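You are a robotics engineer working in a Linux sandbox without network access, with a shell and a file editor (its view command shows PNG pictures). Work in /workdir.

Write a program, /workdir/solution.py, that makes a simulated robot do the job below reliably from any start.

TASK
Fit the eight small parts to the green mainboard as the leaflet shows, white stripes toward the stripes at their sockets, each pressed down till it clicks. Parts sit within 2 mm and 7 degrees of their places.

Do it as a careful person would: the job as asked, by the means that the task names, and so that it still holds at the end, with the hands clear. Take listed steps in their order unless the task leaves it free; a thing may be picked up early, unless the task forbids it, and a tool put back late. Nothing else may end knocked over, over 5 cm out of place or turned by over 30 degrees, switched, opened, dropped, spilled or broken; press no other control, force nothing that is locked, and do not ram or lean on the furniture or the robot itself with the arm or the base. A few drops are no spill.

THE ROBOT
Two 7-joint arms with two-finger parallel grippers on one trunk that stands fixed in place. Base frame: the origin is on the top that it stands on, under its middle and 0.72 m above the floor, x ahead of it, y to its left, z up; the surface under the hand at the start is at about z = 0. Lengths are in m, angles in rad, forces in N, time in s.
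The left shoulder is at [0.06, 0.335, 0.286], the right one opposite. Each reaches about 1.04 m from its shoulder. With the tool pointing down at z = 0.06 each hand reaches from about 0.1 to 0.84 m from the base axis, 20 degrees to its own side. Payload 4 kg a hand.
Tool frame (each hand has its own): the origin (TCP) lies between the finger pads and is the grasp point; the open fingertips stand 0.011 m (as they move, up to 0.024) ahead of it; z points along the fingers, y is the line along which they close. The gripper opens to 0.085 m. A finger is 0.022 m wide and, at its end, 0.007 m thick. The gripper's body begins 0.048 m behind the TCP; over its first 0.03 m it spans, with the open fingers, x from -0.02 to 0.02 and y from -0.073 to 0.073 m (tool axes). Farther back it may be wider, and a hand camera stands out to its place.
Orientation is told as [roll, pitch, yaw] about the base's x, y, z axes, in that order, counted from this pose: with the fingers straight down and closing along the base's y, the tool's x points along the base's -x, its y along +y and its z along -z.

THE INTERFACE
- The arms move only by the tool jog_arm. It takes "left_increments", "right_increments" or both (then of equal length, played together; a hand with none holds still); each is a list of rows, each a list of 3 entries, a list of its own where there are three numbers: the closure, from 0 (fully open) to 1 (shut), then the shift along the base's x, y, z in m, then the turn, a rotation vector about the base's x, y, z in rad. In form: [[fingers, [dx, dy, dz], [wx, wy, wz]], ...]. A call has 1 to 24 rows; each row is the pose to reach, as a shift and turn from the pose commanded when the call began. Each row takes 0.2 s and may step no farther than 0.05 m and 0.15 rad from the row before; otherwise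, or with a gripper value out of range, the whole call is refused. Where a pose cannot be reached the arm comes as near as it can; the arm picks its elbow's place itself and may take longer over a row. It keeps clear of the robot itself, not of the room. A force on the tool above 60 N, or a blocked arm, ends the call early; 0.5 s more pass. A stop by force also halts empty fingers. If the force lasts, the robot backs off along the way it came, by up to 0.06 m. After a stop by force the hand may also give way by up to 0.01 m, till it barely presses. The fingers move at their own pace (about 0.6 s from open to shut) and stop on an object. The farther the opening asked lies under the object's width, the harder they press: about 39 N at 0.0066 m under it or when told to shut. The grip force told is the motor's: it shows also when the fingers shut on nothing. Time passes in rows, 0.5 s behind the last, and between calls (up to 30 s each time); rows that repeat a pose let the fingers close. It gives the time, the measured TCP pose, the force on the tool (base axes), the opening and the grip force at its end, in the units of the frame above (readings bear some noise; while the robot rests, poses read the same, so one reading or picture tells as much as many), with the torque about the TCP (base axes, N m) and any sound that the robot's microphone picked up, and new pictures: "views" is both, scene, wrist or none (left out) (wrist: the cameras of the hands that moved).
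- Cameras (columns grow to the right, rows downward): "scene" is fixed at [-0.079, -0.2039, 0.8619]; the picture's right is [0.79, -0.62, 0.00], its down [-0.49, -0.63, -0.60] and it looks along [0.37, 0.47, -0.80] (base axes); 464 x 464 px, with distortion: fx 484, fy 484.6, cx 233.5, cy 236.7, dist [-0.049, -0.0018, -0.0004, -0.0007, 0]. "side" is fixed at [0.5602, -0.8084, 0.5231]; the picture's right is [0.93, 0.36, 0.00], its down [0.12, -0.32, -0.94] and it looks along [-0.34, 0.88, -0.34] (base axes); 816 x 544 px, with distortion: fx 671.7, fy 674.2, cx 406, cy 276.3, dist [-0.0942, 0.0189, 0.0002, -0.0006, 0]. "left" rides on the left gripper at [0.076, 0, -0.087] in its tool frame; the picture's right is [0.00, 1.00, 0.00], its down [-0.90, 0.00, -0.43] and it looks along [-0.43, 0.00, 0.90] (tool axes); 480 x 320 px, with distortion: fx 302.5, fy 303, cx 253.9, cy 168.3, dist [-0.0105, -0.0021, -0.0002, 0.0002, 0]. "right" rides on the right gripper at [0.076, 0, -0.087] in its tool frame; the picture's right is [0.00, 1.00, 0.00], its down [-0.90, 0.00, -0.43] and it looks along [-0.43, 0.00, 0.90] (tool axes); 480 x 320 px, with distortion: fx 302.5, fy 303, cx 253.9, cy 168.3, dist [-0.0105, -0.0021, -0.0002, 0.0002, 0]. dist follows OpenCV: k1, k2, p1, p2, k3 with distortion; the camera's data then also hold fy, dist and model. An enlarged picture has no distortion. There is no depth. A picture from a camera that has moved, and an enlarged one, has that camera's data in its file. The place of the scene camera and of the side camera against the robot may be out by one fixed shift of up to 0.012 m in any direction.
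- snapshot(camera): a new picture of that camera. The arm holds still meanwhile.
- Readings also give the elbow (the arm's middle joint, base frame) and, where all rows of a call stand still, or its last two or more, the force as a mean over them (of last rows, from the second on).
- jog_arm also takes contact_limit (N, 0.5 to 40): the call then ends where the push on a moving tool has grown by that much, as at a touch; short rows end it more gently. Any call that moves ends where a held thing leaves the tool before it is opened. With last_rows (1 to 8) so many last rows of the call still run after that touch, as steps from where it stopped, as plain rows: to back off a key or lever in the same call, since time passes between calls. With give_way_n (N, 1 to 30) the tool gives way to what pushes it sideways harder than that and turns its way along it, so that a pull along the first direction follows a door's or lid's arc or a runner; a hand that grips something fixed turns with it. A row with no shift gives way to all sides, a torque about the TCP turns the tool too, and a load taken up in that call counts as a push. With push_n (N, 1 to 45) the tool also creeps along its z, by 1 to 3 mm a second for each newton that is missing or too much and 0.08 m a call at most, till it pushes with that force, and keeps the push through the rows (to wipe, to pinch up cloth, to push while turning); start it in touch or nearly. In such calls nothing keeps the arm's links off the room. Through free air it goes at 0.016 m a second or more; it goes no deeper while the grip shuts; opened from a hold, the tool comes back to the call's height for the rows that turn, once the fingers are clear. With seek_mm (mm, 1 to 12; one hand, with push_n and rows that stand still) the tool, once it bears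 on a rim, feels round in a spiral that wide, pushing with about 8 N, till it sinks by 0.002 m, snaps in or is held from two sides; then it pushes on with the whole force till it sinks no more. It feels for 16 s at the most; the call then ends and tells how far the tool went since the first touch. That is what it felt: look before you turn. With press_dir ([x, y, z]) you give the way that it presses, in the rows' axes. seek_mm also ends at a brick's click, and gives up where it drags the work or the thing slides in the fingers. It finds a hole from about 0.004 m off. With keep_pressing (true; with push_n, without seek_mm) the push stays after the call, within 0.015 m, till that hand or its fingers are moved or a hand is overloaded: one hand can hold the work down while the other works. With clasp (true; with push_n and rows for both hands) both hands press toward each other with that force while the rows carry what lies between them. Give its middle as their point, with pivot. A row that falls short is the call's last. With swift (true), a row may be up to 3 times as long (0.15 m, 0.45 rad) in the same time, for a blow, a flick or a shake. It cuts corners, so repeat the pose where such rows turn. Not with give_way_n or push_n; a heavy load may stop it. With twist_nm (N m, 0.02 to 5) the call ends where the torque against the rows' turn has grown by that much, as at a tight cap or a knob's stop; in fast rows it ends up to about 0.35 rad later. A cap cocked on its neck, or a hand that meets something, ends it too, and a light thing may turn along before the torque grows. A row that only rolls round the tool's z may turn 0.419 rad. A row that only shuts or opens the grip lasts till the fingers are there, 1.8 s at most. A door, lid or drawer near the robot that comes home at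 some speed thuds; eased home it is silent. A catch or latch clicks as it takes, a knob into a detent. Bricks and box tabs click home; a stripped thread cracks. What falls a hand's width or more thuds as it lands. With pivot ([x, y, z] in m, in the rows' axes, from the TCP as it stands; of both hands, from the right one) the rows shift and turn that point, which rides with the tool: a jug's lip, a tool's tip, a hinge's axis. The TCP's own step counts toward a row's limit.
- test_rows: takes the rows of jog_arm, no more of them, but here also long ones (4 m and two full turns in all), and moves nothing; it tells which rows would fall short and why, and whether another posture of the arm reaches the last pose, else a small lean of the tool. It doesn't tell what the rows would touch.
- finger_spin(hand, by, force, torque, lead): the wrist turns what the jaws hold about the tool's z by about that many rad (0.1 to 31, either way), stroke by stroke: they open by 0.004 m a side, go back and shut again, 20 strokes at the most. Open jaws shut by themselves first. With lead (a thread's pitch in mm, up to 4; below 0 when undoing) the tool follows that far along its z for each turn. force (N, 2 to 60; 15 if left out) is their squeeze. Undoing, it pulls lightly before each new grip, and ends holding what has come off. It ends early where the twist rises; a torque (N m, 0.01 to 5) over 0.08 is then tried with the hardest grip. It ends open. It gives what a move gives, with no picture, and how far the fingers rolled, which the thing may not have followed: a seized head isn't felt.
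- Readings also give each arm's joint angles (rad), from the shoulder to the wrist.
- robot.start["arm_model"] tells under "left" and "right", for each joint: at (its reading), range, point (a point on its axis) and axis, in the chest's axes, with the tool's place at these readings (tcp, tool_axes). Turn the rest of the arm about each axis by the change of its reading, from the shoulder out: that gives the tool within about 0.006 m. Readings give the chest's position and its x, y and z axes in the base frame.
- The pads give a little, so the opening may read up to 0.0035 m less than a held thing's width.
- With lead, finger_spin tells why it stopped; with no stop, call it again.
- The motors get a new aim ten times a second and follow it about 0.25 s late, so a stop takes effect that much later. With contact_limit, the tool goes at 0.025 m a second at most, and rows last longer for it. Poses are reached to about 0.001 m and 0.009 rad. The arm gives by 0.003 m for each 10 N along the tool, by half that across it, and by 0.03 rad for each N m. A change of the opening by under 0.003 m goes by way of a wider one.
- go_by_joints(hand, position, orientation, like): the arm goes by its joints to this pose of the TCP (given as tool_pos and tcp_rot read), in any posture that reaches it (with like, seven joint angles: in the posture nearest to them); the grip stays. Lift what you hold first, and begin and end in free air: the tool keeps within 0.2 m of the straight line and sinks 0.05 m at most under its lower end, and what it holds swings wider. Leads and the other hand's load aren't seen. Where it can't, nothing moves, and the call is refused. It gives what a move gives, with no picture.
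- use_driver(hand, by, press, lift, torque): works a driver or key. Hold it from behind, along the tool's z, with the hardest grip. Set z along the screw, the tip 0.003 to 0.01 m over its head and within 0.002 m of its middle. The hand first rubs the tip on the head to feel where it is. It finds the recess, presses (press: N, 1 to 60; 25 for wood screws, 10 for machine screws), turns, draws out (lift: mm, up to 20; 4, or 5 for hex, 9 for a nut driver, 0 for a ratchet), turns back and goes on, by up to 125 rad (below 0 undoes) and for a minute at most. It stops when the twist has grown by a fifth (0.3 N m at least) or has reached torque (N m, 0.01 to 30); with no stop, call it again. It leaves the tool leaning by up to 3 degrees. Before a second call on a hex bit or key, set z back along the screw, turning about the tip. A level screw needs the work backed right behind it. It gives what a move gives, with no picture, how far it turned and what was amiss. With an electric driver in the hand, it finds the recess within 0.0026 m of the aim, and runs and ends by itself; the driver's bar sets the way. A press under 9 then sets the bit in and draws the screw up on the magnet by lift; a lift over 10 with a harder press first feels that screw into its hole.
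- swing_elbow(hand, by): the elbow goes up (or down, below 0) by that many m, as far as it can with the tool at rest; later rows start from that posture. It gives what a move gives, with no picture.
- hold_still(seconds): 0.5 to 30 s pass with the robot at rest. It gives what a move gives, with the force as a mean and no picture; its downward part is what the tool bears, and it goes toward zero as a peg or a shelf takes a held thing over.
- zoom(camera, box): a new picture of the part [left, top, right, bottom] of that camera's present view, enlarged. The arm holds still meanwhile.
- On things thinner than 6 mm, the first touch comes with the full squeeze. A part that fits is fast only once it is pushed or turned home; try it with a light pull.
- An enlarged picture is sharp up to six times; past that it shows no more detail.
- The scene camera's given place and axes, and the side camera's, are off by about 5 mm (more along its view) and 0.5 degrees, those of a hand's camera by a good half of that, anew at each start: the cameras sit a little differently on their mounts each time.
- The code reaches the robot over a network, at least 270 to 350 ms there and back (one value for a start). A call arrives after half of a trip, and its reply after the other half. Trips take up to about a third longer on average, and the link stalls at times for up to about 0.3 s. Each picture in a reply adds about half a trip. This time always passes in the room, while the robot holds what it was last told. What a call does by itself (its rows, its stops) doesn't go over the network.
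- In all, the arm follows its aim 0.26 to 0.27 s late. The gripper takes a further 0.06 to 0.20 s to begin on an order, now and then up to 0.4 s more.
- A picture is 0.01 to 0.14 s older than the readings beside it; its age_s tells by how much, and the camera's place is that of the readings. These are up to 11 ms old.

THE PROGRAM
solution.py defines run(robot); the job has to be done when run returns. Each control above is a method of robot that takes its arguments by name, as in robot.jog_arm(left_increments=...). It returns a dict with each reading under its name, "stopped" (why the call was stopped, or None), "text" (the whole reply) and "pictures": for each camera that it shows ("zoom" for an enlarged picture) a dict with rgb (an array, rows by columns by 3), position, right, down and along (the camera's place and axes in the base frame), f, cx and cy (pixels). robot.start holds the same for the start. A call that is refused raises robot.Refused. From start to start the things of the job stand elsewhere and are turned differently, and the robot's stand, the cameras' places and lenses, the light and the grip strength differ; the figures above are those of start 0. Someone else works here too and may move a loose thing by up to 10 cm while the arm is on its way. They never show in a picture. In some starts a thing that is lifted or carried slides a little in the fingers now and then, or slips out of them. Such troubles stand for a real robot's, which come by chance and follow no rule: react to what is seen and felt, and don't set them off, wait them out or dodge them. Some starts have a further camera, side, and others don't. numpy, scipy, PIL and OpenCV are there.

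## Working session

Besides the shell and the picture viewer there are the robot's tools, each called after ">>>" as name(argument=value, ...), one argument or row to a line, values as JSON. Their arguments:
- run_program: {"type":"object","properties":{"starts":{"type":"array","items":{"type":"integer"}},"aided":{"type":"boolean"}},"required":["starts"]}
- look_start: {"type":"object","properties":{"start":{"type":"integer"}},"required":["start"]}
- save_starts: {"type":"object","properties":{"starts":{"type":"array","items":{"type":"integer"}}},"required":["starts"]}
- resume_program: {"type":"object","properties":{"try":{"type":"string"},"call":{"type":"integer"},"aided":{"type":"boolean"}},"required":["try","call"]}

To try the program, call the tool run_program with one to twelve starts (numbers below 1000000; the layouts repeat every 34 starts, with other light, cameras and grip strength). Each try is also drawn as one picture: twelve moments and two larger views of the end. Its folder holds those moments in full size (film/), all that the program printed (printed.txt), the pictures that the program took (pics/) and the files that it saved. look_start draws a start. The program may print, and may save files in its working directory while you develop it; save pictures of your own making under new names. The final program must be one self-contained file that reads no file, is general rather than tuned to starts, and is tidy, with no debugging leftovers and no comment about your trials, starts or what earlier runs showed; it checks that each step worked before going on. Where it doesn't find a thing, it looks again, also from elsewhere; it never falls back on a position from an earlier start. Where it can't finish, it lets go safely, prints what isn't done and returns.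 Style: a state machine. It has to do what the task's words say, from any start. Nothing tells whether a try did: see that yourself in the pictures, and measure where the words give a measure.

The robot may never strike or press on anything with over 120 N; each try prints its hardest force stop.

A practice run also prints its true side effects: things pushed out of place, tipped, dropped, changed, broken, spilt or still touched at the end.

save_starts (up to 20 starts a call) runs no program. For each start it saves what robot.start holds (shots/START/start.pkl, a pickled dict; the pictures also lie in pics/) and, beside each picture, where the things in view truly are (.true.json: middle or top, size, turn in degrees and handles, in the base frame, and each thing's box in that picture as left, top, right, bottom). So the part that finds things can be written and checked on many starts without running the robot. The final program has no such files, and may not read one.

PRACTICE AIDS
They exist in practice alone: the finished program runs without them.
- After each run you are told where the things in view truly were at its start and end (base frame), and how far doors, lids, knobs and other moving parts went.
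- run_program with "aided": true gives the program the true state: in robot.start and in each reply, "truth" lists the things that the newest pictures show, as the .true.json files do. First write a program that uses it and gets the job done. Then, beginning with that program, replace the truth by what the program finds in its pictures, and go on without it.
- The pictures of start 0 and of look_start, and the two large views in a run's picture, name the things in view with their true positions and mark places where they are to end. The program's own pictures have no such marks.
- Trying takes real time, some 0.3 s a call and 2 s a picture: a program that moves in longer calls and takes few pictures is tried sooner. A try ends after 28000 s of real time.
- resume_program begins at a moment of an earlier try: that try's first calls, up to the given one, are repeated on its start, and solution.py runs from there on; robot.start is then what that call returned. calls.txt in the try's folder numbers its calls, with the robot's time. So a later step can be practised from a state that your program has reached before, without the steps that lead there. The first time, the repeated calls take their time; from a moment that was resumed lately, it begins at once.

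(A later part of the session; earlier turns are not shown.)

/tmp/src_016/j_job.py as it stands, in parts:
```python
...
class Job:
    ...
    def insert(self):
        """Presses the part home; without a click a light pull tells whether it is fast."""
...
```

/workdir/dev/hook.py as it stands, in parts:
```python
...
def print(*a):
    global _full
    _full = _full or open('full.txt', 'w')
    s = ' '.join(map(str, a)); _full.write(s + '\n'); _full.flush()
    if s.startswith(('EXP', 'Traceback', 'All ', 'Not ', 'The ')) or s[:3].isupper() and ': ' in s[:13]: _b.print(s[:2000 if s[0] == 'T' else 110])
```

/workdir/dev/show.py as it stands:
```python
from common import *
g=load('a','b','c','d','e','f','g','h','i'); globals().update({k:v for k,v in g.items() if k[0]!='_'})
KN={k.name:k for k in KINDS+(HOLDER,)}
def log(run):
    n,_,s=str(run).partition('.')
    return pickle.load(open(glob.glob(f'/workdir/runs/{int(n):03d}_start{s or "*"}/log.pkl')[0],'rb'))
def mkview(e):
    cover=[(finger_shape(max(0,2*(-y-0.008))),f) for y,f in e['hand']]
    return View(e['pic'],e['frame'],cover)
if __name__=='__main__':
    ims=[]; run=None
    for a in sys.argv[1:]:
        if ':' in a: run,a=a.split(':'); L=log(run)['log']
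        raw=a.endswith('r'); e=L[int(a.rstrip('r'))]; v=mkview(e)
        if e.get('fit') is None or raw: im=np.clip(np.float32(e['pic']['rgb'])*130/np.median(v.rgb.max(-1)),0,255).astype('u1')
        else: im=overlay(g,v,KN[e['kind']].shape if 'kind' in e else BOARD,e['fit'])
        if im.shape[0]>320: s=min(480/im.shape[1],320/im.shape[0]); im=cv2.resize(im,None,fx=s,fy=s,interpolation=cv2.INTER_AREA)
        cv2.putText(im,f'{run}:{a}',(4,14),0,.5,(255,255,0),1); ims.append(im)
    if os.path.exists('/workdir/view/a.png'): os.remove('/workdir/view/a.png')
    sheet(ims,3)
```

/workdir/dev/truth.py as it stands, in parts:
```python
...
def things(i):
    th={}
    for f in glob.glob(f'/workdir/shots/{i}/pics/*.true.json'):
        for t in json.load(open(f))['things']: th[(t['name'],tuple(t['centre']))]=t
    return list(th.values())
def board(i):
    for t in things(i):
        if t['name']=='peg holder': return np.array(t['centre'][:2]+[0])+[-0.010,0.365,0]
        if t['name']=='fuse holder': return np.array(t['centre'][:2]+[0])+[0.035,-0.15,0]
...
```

```bash
cd /workdir && export OMP_NUM_THREADS=1 OPENBLAS_NUM_THREADS=1; cat dev/truth.py; python3 - <<'E'
import sys; sys.path.insert(0,'dev')
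from truth import *
for t in things(21): print(t['name'], t['centre'], t.get('yaw'), t.get('tilt'))
print(board(21))
E
grep -n -v "^      " runs/016_start55/full.txt | cut -c1-200 | sed -n '150,330p' | grep -v "spots \["
```

```text
from common import *
def things(i):
    th={}
    for f in glob.glob(f'/workdir/shots/{i}/pics/*.true.json'):
        for t in json.load(open(f))['things']: th[(t['name'],tuple(t['centre']))]=t
    return list(th.values())
def board(i):
    for t in things(i):
        if t['name']=='peg holder': return np.array(t['centre'][:2]+[0])+[-0.010,0.365,0]
        if t['name']=='fuse holder': return np.array(t['centre'][:2]+[0])+[0.035,-0.15,0]
if __name__=='__main__':
    import collections; A=collections.defaultdict(list)
    for i in range(34):
        b=board(i); P=[t for t in things(i) if any(w in t['name'] for w in('module','relay','flat fuse','connector'))]
        for t in things(i): A[t['name']].append(np.r_[np.array(t['centre'])-b,t['foot_top_z'][1],t['size'][:2]])
        C=np.array([t['centre'][:2] for t in P]); D=np.linalg.norm(C[:,None]-C,axis=2)+np.eye(len(C))
        print(i,b[:2],len(P),'mind',D.min().round(3),end=' | ')
    print()
    for k,v in A.items(): v=np.array(v); print(k,len(v),v.min(0)[:2],v.max(0))
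driver module [0.215, 0.232, 0.012] -39.0 0
driver module [0.111, 0.091, 0.012] 38.0 0
driver module [0.215, -0.136, 0.012] 103.0 0
processor module [0.258, 0.283, 0.01] -175.0 0
plug-in relay [0.026, -0.197, 0.017] 12.0 0
flat fuse [0.331, 0.065, 0.002] 164.0 87
motor connector [0.212, -0.104, 0.011] -176.0 0
power connector [0.338, -0.107, 0.011] -144.0 0
mainboard leaflet [0.48, 0.146, 0.133] -87.0 0
reducer leaflet [0.529, -0.475, 0.133] -90.0 0
thumb nut [0.255, -0.284, 0.022] -90.0 0
thumb nut [0.255, -0.336, 0.022] -90.0 0
ring roller [0.201, -0.272, 0.019] -90.0 0
peg holder [0.215, -0.31, 0.008] -90.0 0
ring roller [0.201, -0.31, 0.019] -90.0 0
ring roller [0.201, -0.348, 0.019] -90.0 0
[0.205 0.055 0.   ]
170:CHOOSE t777.0 cpu269
171:    plan_transfer [1.1s] driver module left socket 0 cost 5.0 (1, 60, 1) tilt 33/60 tip [-0.9  1.6 22.9] goal [231.5 110.9  19.6] yaw -90.4 tilt 0.2
172:CALIBRATE t777.0 cpu270
174:    refit_board [1.6s] #112 [204.7  58.1  -2.1] yaw -90.3 tilt 0.5 a 0.68
175:    refit_board [1.4s] #113 [203.9  52.9   0.3] yaw -90.1 tilt 0.3 a 0.49
176:    refit_board [1.4s] #114 [206.2  53.7  -2. ] yaw -90.4 tilt 0.5 a 0.63
177:    refit_board [1.4s] #115 [202.5  56.2  -0.8] yaw -90.1 tilt 0.2 a 0.76
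178:    calibrate_mount [0.1s] mount [-0.1 -1.6 -0.9] [ 0.6 -5.8 -0.3] board [204.6  55.2  -0.4] yaw -90.3 tilt 0.1 scatter [3.1 0.6 1.5 0.9]
179:CHOOSE t821.9 cpu277
180:    plan_transfer [1.0s] driver module left socket 0 cost 3.5 (1, 60, 1) tilt 33/60 tip [-0.9  1.6 22.9] goal [230.9 111.1  19.3] yaw -90.3 tilt 0.1
181:REACH t821.9 cpu278
182:    locate_part [8.4s] #116 driver module at [ 243. -147.    8.] [0.0] -> c [ 248.6 -147.3    9.5] .1] yaw -60.6 tilt 113.3 a 0.28
184:    locate_part [7.7s] #118 driver module at [ 250. -145.   11.] [0.0] -> c [ 248.6 -147.3    9.5] .1] yaw -60.3 tilt 113.3 a 0.33
185:REACH: the driver module is no longer where it was
186:RECOVER t830.9 cpu295
187:CHOOSE t830.9 cpu295
188:    plan_transfer [2.0s] None
189:CHOOSE: no way was found to take the driver module
190:RECOVER t830.9 cpu297
191:CHOOSE t830.9 cpu297
192:SURVEY t830.9 cpu297
194:    locate_part [4.9s] #120 driver module at [ 248. -147.   11.] [0.0] -> c [ 242.5 -146.7    7.6]  8.1] yaw 24.7 tilt 92.9 a 0.42
196:    locate_part [2.4s] #122 driver module at [174.  -1.  11.] [0.018000000000000002, 0.026] -> c None  a 0.00
206:    locate_part [0.8s] #132 relay at [215. 236.  17.] [0.0] -> c [204.9 230.1  16.5] -0. ] yaw 141.3 tilt 0.0 a 0.09
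207:    locate_part [1.5s] #133 driver module at [218. 233.  12.] [0.0] -> c [215.3 231.8  11.5] -0. ] yaw -39.2 tilt 0.0 a 0.66
208:    locate_part [0.8s] #134 relay at [165. 199.  12.] [0.0] -> c [168.7 200.4  16.5]  -0. ] yaw 89.7 tilt 0.0 a 0.24
209:    locate_part [1.3s] #135 relay at [407. 486.  13.] [0.0] -> c [429.3 486.6  16.5] 0. ] yaw -179.9 tilt 0.0 a 0.11
212:    locate_part [1.6s] #138 relay at [361. 492.  13.] [0.0] -> c [351.5 493.6  16.5] -0. ] yaw -90.2 tilt 0.0 a 0.13
215:    locate_part [1.2s] #141 relay at [  15. -226.   11.] [0.0] -> c [  28.5 -195.9   16.5]  -0. ] yaw 11.7 tilt 0.0 a 0.60
216:CHOOSE t959.6 cpu328
217:    plan_transfer [3.6s] driver module right socket 0 cost 1.1 (0, 0, -1) tilt 0/0 tip [ 0.   1.2 11.7] goal [230.9 111.1  19.3] yaw -90.3 tilt 0.1
218:REACH t959.6 cpu331
219:    locate_part [2.0s] #142 driver module at [215. 232.  12.] [0.0] -> c [215.5 232.1  11.6]  0. ] yaw -39.3 tilt 0.0 a 0.71
221:GRASP t982.2 cpu335
222:LIFT t993.8 cpu335
223:    locate_held [0.1s] #144 d [-0.53 -0.36  0.09] rot [-0.003  0.004  0.006] a 0.65 | c [216.5 231.8  89.6] . ] yaw -39.8 tilt 0.4 prior c [215.9 231.6  89.7]
224:CARRY t997.9 cpu335
225:ALIGN t1002.3 cpu335
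226:    locate_held [0.1s] #145 d [-0.08  0.01  0.15] rot [-0.    -0.002  0.002] a 0.59 | c [231.5 110.1  44.3] .8] yaw -90.3 tilt 0.2 prior c [231.5 110.   44.5]
227:INSERT t1009.7 cpu335
229:RELEASE t1013.8 cpu335
230:CHECK t1018.0 cpu335
231:    seated? #146 [0.4 0.2 0.5] [ 0.003 -0.005 -0.   ] a 0.71
232:CHOOSE t1018.0 cpu336
233:    plan_transfer [0.9s] driver module left socket 2 cost 4.8 (1, 60, 1) tilt 33/60 tip [-1.   1.6 20.6] goal [230.5  35.1  19.1] yaw -90.3 tilt 0.1
234:REACH t1018.0 cpu336
236:    locate_part [6.1s] #147 driver module at [ 242. -147.    8.] [0.0] -> c [ 248.4 -147.7    9.5] .1] yaw -63.7 tilt 113.3 a 0.27
238:    locate_part [7.4s] #149 driver module at [ 250. -145.   11.] [0.0] -> c [ 248.3 -147.7    9.5] .1] yaw -63.7 tilt 113.3 a 0.27
239:    locate_part [0.9s] #150 relay at [ 238. -149.   11.] [0.0] -> c [ 248.9 -141.3   16.5] -0. ] yaw 122.0 tilt 0.0 a 0.08
240:REACH: the driver module is no longer where it was
241:RECOVER t1044.5 cpu352
242:CHOOSE t1044.5 cpu352
243:SURVEY t1044.5 cpu352
245:    locate_part [3.7s] #152 driver module at [ 248. -145.   11.] [0.0] -> c [ 242.3 -146.3    7.6]  8.1] yaw 24.8 tilt 92.9 a 0.42
246:CHOOSE t1072.8 cpu357
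247:    plan_transfer [0.8s] driver module left socket 2 cost 5.0 (1, 60, 1) tilt 33/60 tip [-1.   1.6 20.6] goal [230.5  35.1  19.1] yaw -90.3 tilt 0.1
248:REACH t1072.8 cpu358
249:    locate_part [6.8s] #153 driver module at [ 242. -146.    8.] [0.0] -> c [ 248.6 -147.4    9.5] .1] yaw -62.1 tilt 113.3 a 0.27
251:    locate_part [7.5s] #155 driver module at [ 250. -145.   11.] [0.0] -> c [ 248.6 -147.4    9.5] .1] yaw -62.4 tilt 113.3 a 0.27
252:    locate_part [1.6s] #156 relay at [ 238. -149.   11.] [0.0] -> c [ 249.3 -141.3   16.5] -0. ] yaw 122.0 tilt 0.0 a 0.08
253:REACH: the driver module is no longer where it was
254:RECOVER t1089.6 cpu374
255:CHOOSE t1089.6 cpu374
256:SURVEY t1089.6 cpu374
258:    locate_part [6.0s] #158 driver module at [ 248. -147.   11.] [0.0] -> c [ 242.6 -146.6    7.6]  8.1] yaw 25.1 tilt 92.9 a 0.43
259:CHOOSE t1121.0 cpu382
260:    plan_transfer [4.7s] driver module left socket 2 cost 6.0 (1, 60, 1) tilt 33/60 tip [-1.   1.6 20.6] goal [230.5  35.1  19.1] yaw -90.3 tilt 0.1
261:REACH t1121.0 cpu386
262:    locate_part [7.5s] #159 driver module at [ 243. -147.    8.] [0.0] -> c [ 248.3 -147.4    9.5] .1] yaw -63.0 tilt 113.3 a 0.28
264:    locate_part [7.3s] #161 driver module at [ 250. -145.   11.] [0.0] -> c [ 242.7 -146.9    7.5]  8.1] yaw 26.6 tilt 92.9 a 0.27
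265:    locate_part [0.9s] #162 relay at [ 238. -149.   11.] [0.0] -> c [ 248.9 -141.5   16.5] -0. ] yaw 122.2 tilt 0.0 a 0.08
266:REACH: the driver module is no longer where it was
267:RECOVER t1144.8 cpu403
268:CHOOSE t1144.8 cpu403
269:SURVEY t1144.8 cpu403
271:    locate_part [5.7s] #164 driver module at [ 248. -147.   11.] [0.0] -> c [ 242.4 -146.8    7.6]  8.1] yaw 24.8 tilt 92.9 a 0.44
272:CHOOSE t1174.6 cpu410
273:    plan_transfer [4.8s] driver module right socket None cost 6.8 (1, 60, 1) tilt 33/60 tip [-1.   1.6 20.6] goal [ 128.7 -119.4    0. ] yaw -0.3 tilt 0.1
274:REACH t1174.6 cpu415
275:    locate_part [6.0s] #165 driver module at [ 242. -147.    8.] [0.0] -> c [ 247.9 -147.8    9.5] .1] yaw -60.8 tilt 113.3 a 0.27
277:    locate_part [6.0s] #167 driver module at [ 250. -145.   11.] [0.0] -> c [ 248.  -147.7    9.5] .1] yaw -61.4 tilt 113.3 a 0.28
278:    locate_part [1.5s] #168 relay at [ 238. -149.   11.] [0.0] -> c [ 248.2 -141.9   16.5]  0. ] yaw 122.0 tilt 0.0 a 0.08
279:REACH: the driver module is no longer where it was
280:RECOVER t1205.6 cpu430
281:CHOOSE t1205.6 cpu430
282:SURVEY t1205.6 cpu430
284:    locate_part [5.1s] #170 driver module at [ 248. -145.   11.] [0.0] -> c [ 243.8 -149.5    7.6] .1] yaw -153.6 tilt 92.9 a 0.39
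285:CHOOSE t1234.6 cpu436
286:    plan_transfer [7.5s] driver module right socket None cost 6.8 (1, 300, -1) tilt 33/60 tip [ 1.   1.6 20.9] goal [ 128.7 -119.4    0. ] yaw 179.7 tilt 0.1
287:REACH t1234.6 cpu444
288:    locate_part [8.6s] #171 driver module at [ 244. -150.    8.] [0.0] -> c [ 242.5 -146.6    7.5]  8.1] yaw 26.3 tilt 92.9 a 0.25
290:    locate_part [8.3s] #173 driver module at [ 248. -145.   11.] [0.0] -> c [ 242.4 -146.6    7.5]  8.1] yaw 26.2 tilt 92.9 a 0.25
291:    locate_part [1.2s] #174 relay at [ 238. -149.   11.] [0.0] -> c [ 248.1 -141.2   16.5] -0. ] yaw 123.6 tilt 0.0 a 0.08
292:REACH: the driver module is no longer where it was
293:RECOVER t1261.1 cpu463
294:CHOOSE t1261.1 cpu463
295:SURVEY t1261.1 cpu463
297:    locate_part [6.4s] #176 driver module at [ 248. -145.   11.] [0.0] -> c [ 244.  -149.6    7.6] .1] yaw -153.8 tilt 92.9 a 0.36
298:CHOOSE t1294.6 cpu470
299:    plan_transfer [8.5s] driver module left socket None cost 7.4 (1, 300, -1) tilt 33/60 tip [ 1.   1.6 20.9] goal [ 128.7 -119.4    0. ] yaw 179.7 tilt 0.1
300:REACH t1294.6 cpu479
302:    locate_part [6.8s] #177 driver module at [ 244. -150.    8.] [0.0] -> c [ 248.8 -147.     9.5] .1] yaw -60.3 tilt 113.3 a 0.33
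304:CHOOSE t1334.6 cpu487
305:    plan_transfer [2.4s] None
306:CHOOSE: no way was found to take the driver module
307:RECOVER t1334.6 cpu489
308:CHOOSE t1334.6 cpu489
309:SURVEY t1334.6 cpu489
311:    locate_part [5.2s] #180 driver module at [ 248. -147.   11.] [0.0] -> c [ 243.1 -147.6    7.6]  8.2] yaw 26.2 tilt 92.9 a 0.41
312:CHOOSE t1357.9 cpu495
313:    plan_transfer [4.4s] driver module left socket 2 cost 7.0 (1, 60, 1) tilt 33/60 tip [-1.   1.6 20.6] goal [230.5  35.1  19.1] yaw -90.3 tilt 0.1
314:REACH t1357.9 cpu500
315:    locate_part [7.4s] #181 driver module at [ 243. -148.    8.] [0.0] -> c [ 248.7 -146.9    9.5] .1] yaw -60.5 tilt 113.3 a 0.31
317:CHOOSE t1380.3 cpu508
318:    plan_transfer [2.6s] None
319:CHOOSE: no way was found to take the driver module
320:RECOVER t1380.3 cpu510
321:CHOOSE t1380.3 cpu510
322:CALIBRATE t1380.3 cpu510
323:    refit_board [5.3s] #183 [204.5  54.9  -0.7] yaw -90.3 tilt 0.3 a 0.62
324:    refit_board [1.3s] #184 [205.1  54.9  -0.8] yaw -90.5 tilt 0.6 a 0.46
325:    refit_board [0.9s] #185 [205.2  54.6  -0.2] yaw -90.3 tilt 0.3 a 0.45
326:    refit_board [1.3s] #186 [204.9  54.8  -0. ] yaw -90.3 tilt 0.2 a 0.68
327:    calibrate_mount [0.2s] mount [-0.9  3.   2. ] [-3.9 -0.1  7.5] board [204.9  54.7  -0.4] yaw -90.5 tilt 0.1 scatter [1.1 1.4 0.9 1.1]
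328:    refit_board [3.2s] #187 [205.2  55.   -0.3] yaw -89.6 tilt 0.1 a 0.66
329:    refit_board [3.0s] #188 [205.3  55.5   0.1] yaw -89.7 tilt 0.3 a 0.57
330:    locate_leaflet [5.9s] [461. 147. 138.] [392.  142.8   6.3] yaw -85.8 tilt 62.5 a 0.32
331:SURVEY t1443.3 cpu534
333:    locate_part [0.8s] #190 flat fuse at [331.  64.  12.] [0.0] -> c [333.2  65.    2.1] 1.7] yaw 163.8 tilt 87.1 a 0.65
334:    locate_part [6.4s] #191 driver module at [ 247. -146.   11.] [0.0] -> c [ 242.5 -146.1    7.6]  8.2] yaw 25.0 tilt 92.9 a 0.40
335:    locate_part [1.0s] #192 power connector at [ 339. -110.   12.] [0.0] -> c [ 338.3 -107.3   10.5] 0. ] yaw -144.8 tilt 0.0 a 0.61
336:    locate_part [1.3s] #193 fuse holder at [  29. -194.   11.] [0.0] -> c [  19.8 -195.8    6.5]  -0. ] yaw 10.2 tilt 0.0 a 0.29
337:    locate_part [1.4s] #194 relay at [  17. -194.   11.] [0.0] -> c [  25.6 -194.    16.5]   0. ] yaw 11.7 tilt 0.0 a 0.59
338:    locate_part [1.0s] #195 motor connector at [ 213. -107.   11.] [0.0] -> c [ 212.7 -102.9   10.5] 0. ] yaw -176.9 tilt 0.0 a 0.55
342:    locate_part [1.1s] #199 motor connector at [ 213. -103.   11.] [0.0] -> c [ 211.  -102.5   10.5] 0. ] yaw -176.7 tilt 0.0 a 0.59
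344:    locate_part [0.9s] #201 fuse holder at [172. 203.  12.] [0.0] -> c [170.7 205.4   6.5]  0. ] yaw -90.4 tilt 0.0 a 0.85
345:    locate_part [2.8s] #202 processor module at [259. 282.  12.] [0.0] -> c [259.2 282.9  10. ] 0. ] yaw -174.9 tilt 0.0 a 0.56
346:CHOOSE t1495.3 cpu557
347:    plan_transfer [13.4s] driver module right socket None cost 0.7 (165, (-0.3, 0)) tilt 17/17 tip [9.3 5.  8.5] goal [ 262.7 -176.7    8.2] yaw 25.0 tilt 92.9
348:REACH t1495.3 cpu571
```

View /workdir/runs/016_start55/film.png

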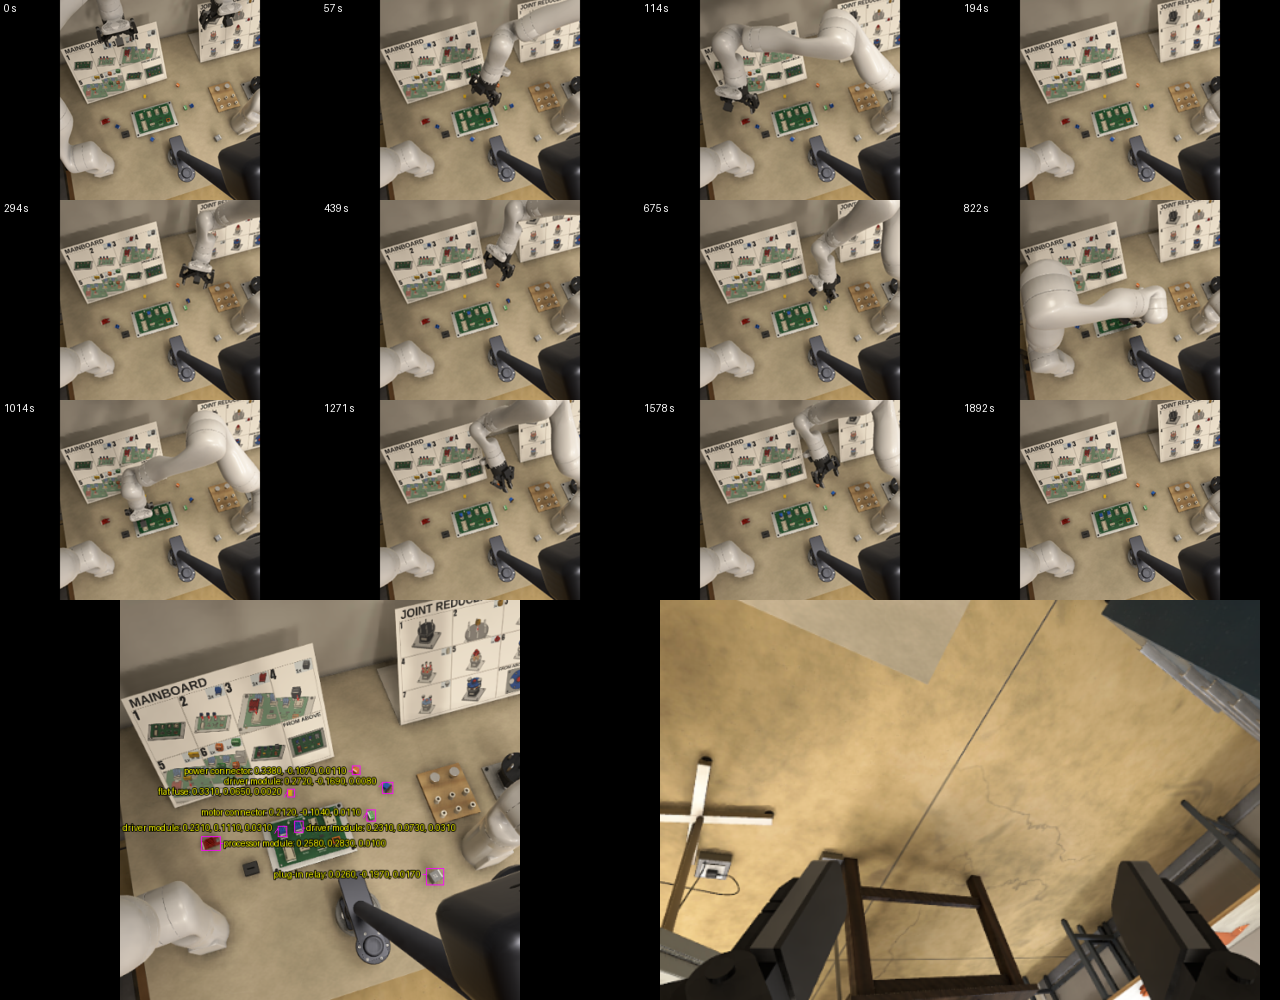

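```bash
cd /workdir && export OMP_NUM_THREADS=1 OPENBLAS_NUM_THREADS=1; python3 dev/show.py 16.55:13 13r 39 96 96r 116 116r 147r 165r
```

```text
(no output)
```

View /workdir/view/a.png

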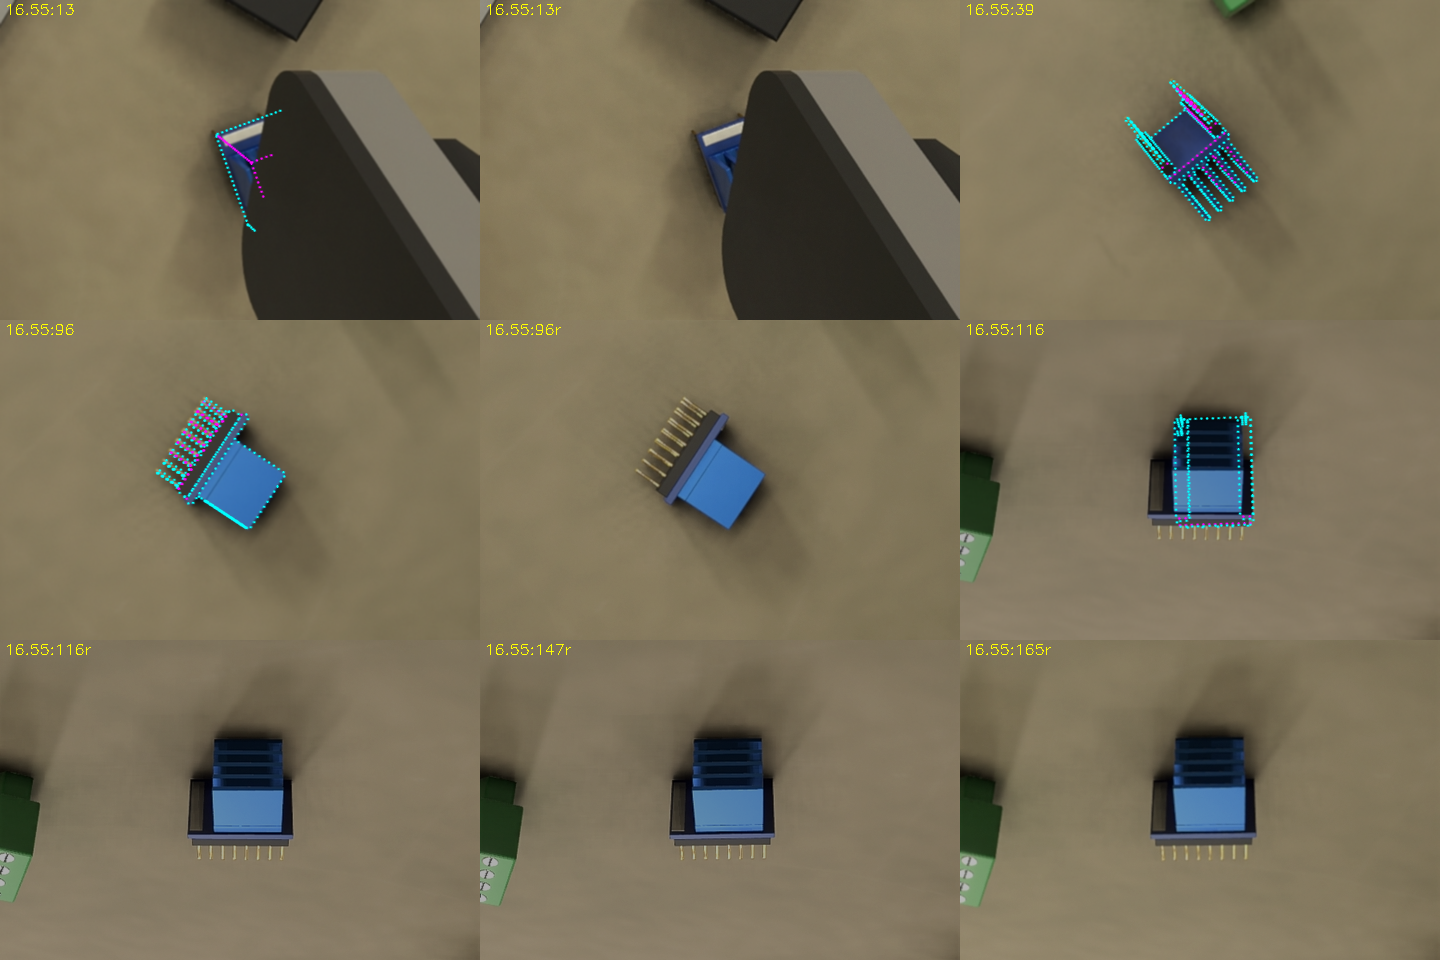

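```bash
cd /workdir && grep -n "" runs/016_start47/full.txt | cut -c1-230 | grep -v "spots \[" | awk -F: '$1>0' | grep -n -B14 -A40 "ALIGN: \|LIFT: \|CARRY: " | cut -d- -f2- | head -110
```

```text
137:      t470.8 jog {'push_n': 25, 'seek_mm': 3} err [  1.5   0.4 -17.8] rot 0.131 F [-1.3, -0.7, 1.5] w 0.0193 snap [0.0012, 0.0002, -0.0136] stopped in row 3 (left hand): it sank and bears again, or is held from two sides; the 
138:RELEASE t470.8 cpu108
139:CHECK t474.6 cpu108
140:    seated? #52 [-0.3  0.5  0.2] [-0.    -0.003 -0.001] a 0.79
141:CHOOSE t474.6 cpu108
142:    plan_transfer [4.5s] motor connector left socket 6 cost 1.5 (0, 330, 1) tilt 30/30 tip [ 0.  -5.6 14.9] goal [225.  283.   19.1] yaw -89.9 tilt 0.2
143:REACH t474.6 cpu112
144:    locate_part [1.5s] #53 motor connector at [387. 241.  11.] [0.0] -> c [386.2 241.6  10.5] 0. ] yaw -161.2 tilt 0.0 a 0.54
146:GRASP t483.8 cpu114
147:LIFT t494.8 cpu114
148:    locate_held [1.1s] #55 d [ 1.84  0.06 -4.69] rot [ 0.     0.322 -0.002] a 0.49 | c [393.5 218.8  85.5] ] yaw -161.3 tilt 18.2 prior c [392.3 222.5  82.4]
149:CARRY t499.1 cpu116
150:ALIGN t503.4 cpu116
151:    locate_held [1.5s] #56 d [-1.93  0.2   5.19] rot [ 0.001  0.268 -0.001] a 0.64 | c [219.5 283.1  40.7] 5] yaw -89.9 tilt 15.8 prior c [224.6 283.3  42.7]
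141:152:ALIGN: the part sits so that the fingers would meet the board's fittings
153:RECOVER t506.9 cpu117
154:SET_DOWN t521.9 cpu118
155:      t528.1 jog {'contact_limit': 2} err [0.1 0.3 3.9] rot 0.005 F [0.6, 0.6, 0.5] w 0.0204   stopped in row 9 (left hand): the force on the tool changed by as much as was asked; the c 
156:RELEASE t528.1 cpu118
157:CHOOSE t532.0 cpu118
158:    plan_transfer [3.0s] None
159:CHOOSE: no way was found to take the motor connector
160:RECOVER t532.0 cpu121
161:CHOOSE t532.0 cpu121
162:SURVEY t532.0 cpu121
164:    locate_part [3.7s] #58 motor connector at [409.  83.  12.] [0.0] -> c [409.3  83.2   6.5] 6.5] yaw 134.3 tilt 90.0 a 0.38
165:CHOOSE t539.0 cpu125
166:    plan_transfer [2.7s] None
167:CHOOSE: no way was found to take the motor connector
168:RECOVER t539.0 cpu128
169:CHOOSE t539.0 cpu128
170:SURVEY t539.0 cpu128
172:    locate_part [3.3s] #60 motor connector at [409.  83.  12.] [0.0] -> c [409.2  83.    6.5] 6.5] yaw 134.6 tilt 90.0 a 0.38
173:CHOOSE t548.2 cpu133
174:    plan_transfer [3.2s] None
175:CHOOSE: no way was found to take the motor connector
176:RECOVER t548.2 cpu136
177:CHOOSE t548.2 cpu136
178:SURVEY t548.2 cpu136
180:    locate_part [3.4s] #62 motor connector at [409.  83.  12.] [0.0] -> c [409.   82.9   6.5] 6.5] yaw 134.6 tilt 90.0 a 0.38
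181:CHOOSE t557.8 cpu140
182:    plan_transfer [3.2s] None
183:CHOOSE: no way was found to take the motor connector
184:RECOVER t557.8 cpu143
185:CHOOSE t557.8 cpu143
186:SURVEY t557.8 cpu143
188:    locate_part [3.5s] #64 motor connector at [409.  83.  12.] [0.0] -> c [409.1  82.9   6.5] 6.5] yaw 134.6 tilt 90.0 a 0.37
189:CHOOSE t567.3 cpu148
190:    plan_transfer [3.3s] None
191:CHOOSE: no way was found to take the motor connector
192:RECOVER t567.3 cpu151
193:CHOOSE t567.3 cpu151
194:SURVEY t567.3 cpu151
196:    locate_part [3.8s] #66 motor connector at [409.  83.  12.] [0.0] -> c [409.1  82.9   6.5] 6.5] yaw 134.5 tilt 90.0 a 0.38
197:CHOOSE t577.0 cpu156
```

```bash
cd /workdir && grep -n -B8 -A3 "no free route" runs/016_start49/full.txt | cut -c1-250 | head -70
```

```text
142-RECOVER t514.6 cpu129
143-CHOOSE t518.5 cpu129
144-SURVEY t518.5 cpu129
145-    spots [0.8s] #59 16
146-    locate_part [0.9s] #60 flat fuse at [186. 114.  11.] [0.0] -> c [188.4 110.9   2.1] 1.7] yaw -92.8 tilt 87.1 a 0.69
147-CHOOSE t523.5 cpu131
148-    plan_transfer [3.3s] flat fuse left socket 5 cost 6.9 (0, 330, 1) tilt 57/30 tip [ 0.   7.1 12.8] goal [277.  271.8  19.8] yaw -89.7 tilt 0.2
149-REACH t523.5 cpu134
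150:REACH: there is no free route
151-RECOVER t523.5 cpu182
152-CHOOSE t523.5 cpu182
153-    plan_transfer [4.4s] flat fuse left socket 5 cost 7.9 (0, 330, 1) tilt 57/30 tip [ 0.   7.1 12.8] goal [277.  271.8  19.8] yaw -89.7 tilt 0.2
154-REACH t523.5 cpu187
155:REACH: there is no free route
156-RECOVER t523.5 cpu233
157-CHOOSE t523.5 cpu233
158-    plan_transfer [5.4s] flat fuse left socket 5 cost 8.9 (0, 330, 1) tilt 57/30 tip [ 0.   7.1 12.8] goal [277.  271.8  19.8] yaw -89.7 tilt 0.2
159-REACH t523.5 cpu239
160:REACH: there is no free route
161-RECOVER t523.5 cpu287
162-CHOOSE t523.5 cpu287
163-    plan_transfer [5.0s] flat fuse right socket None cost 9.2 (0, 270, 1) tilt 3/3 tip [ 0.  -0.9 12.2] goal [171.3 129.2   1.7] yaw 90.3 tilt 87.0
```

```bash
cd /workdir && export OMP_NUM_THREADS=1 OPENBLAS_NUM_THREADS=1; sed -n 120,143p runs/016_start49/full.txt | cut -c1-220; grep -n "go_by_joints" runs/016_start49/calls.txt | awk -F'[ \t]+' '{print}' | grep -E " 5[12][0-9]\.| 49[0-9]\." | cut -c1-300 | head; head -3 runs/016_start49/calls.txt | cut -c1-300
```

```text
REACH t428.9 cpu124
    locate_part [1.1s] #52 flat fuse at [385. 503.   2.] [0.0] -> c [385.7 502.2   2.1]  1.7] yaw 67.1 tilt 87.1 a 0.66
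    spots [0.7s] #53 4
GRASP t449.2 cpu126
LIFT t459.9 cpu126
    locate_held [0.0s] #54 d [-0.29 -0.07 -0.48] rot [-0.    -0.033  0.001] a 0.71 | c [390.2 498.5  79. ] .2] yaw 67.3 tilt 85.3 prior c [389.9 498.7  78.5]
CARRY t464.0 cpu126
SET_DOWN t480.9 cpu126
    locate_held [0.0s] #55 d [ 0.04  0.07 -0.04] rot [ 0.    -0.004  0.002] a 0.75 | c [184.6 125.1  79.5] .7] yaw 45.4 tilt 85.0 prior c [184.5 125.   79.5]
      t488.2 jog {'contact_limit': 2} err [0.3 0.1 2.6] rot 0.004 F [-0.2, 0.6, 0.3] w 0.0192   stopped in row 10 (left hand): the force on the tool changed by as much as was asked; the  
RELEASE t488.2 cpu126
CHOOSE t492.4 cpu126
    plan_transfer [0.3s] flat fuse left socket 5 cost 4.6 (0, 330, 1) tilt 57/30 tip [ 0.   7.1 12.8] goal [277.  271.8  19.8] yaw -89.7 tilt 0.2
REACH t492.4 cpu127
    locate_part [0.9s] #56 flat fuse at [181. 129.   2.] [0.0] -> c [181.2 129.3   2.1]  1.7] yaw 45.8 tilt 87.1 a 0.70
    spots [0.5s] #57 20
GRASP t498.1 cpu128
LIFT t508.5 cpu128
    locate_held [0.1s] #58 d [0.39 0.29 0.31] rot [-0.002  0.004  0.003] a 0.68 | c [204.2 107.   61.1] .7] yaw 45.8 tilt 87.4 prior c [204.3 106.5  61. ]
CARRY t512.4 cpu128
      t514.6 joints {} err [-55.7 -80.8 -16.8] rot 1.768 F [0.3, 0.9, -0.3] w 0.0001 thud  stopped (left hand): the held thing left the tool; the commanded pose is now the measured  [ 0.16  0.28 -0.33 -0.2   0.17  0.2   
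CARRY: a move was stopped: stopped (left hand): the held thing left the tool; the commanded pose is now the measured one
RECOVER t514.6 cpu129
CHOOSE t518.5 cpu129
164:164 496.4 s go_by_joints
174:174 514.6 s go_by_joints
177:177 521.4 s go_by_joints
1 6.5 s zoom
2 16.4 s go_by_joints
3 19.8 s go_by_joints
```

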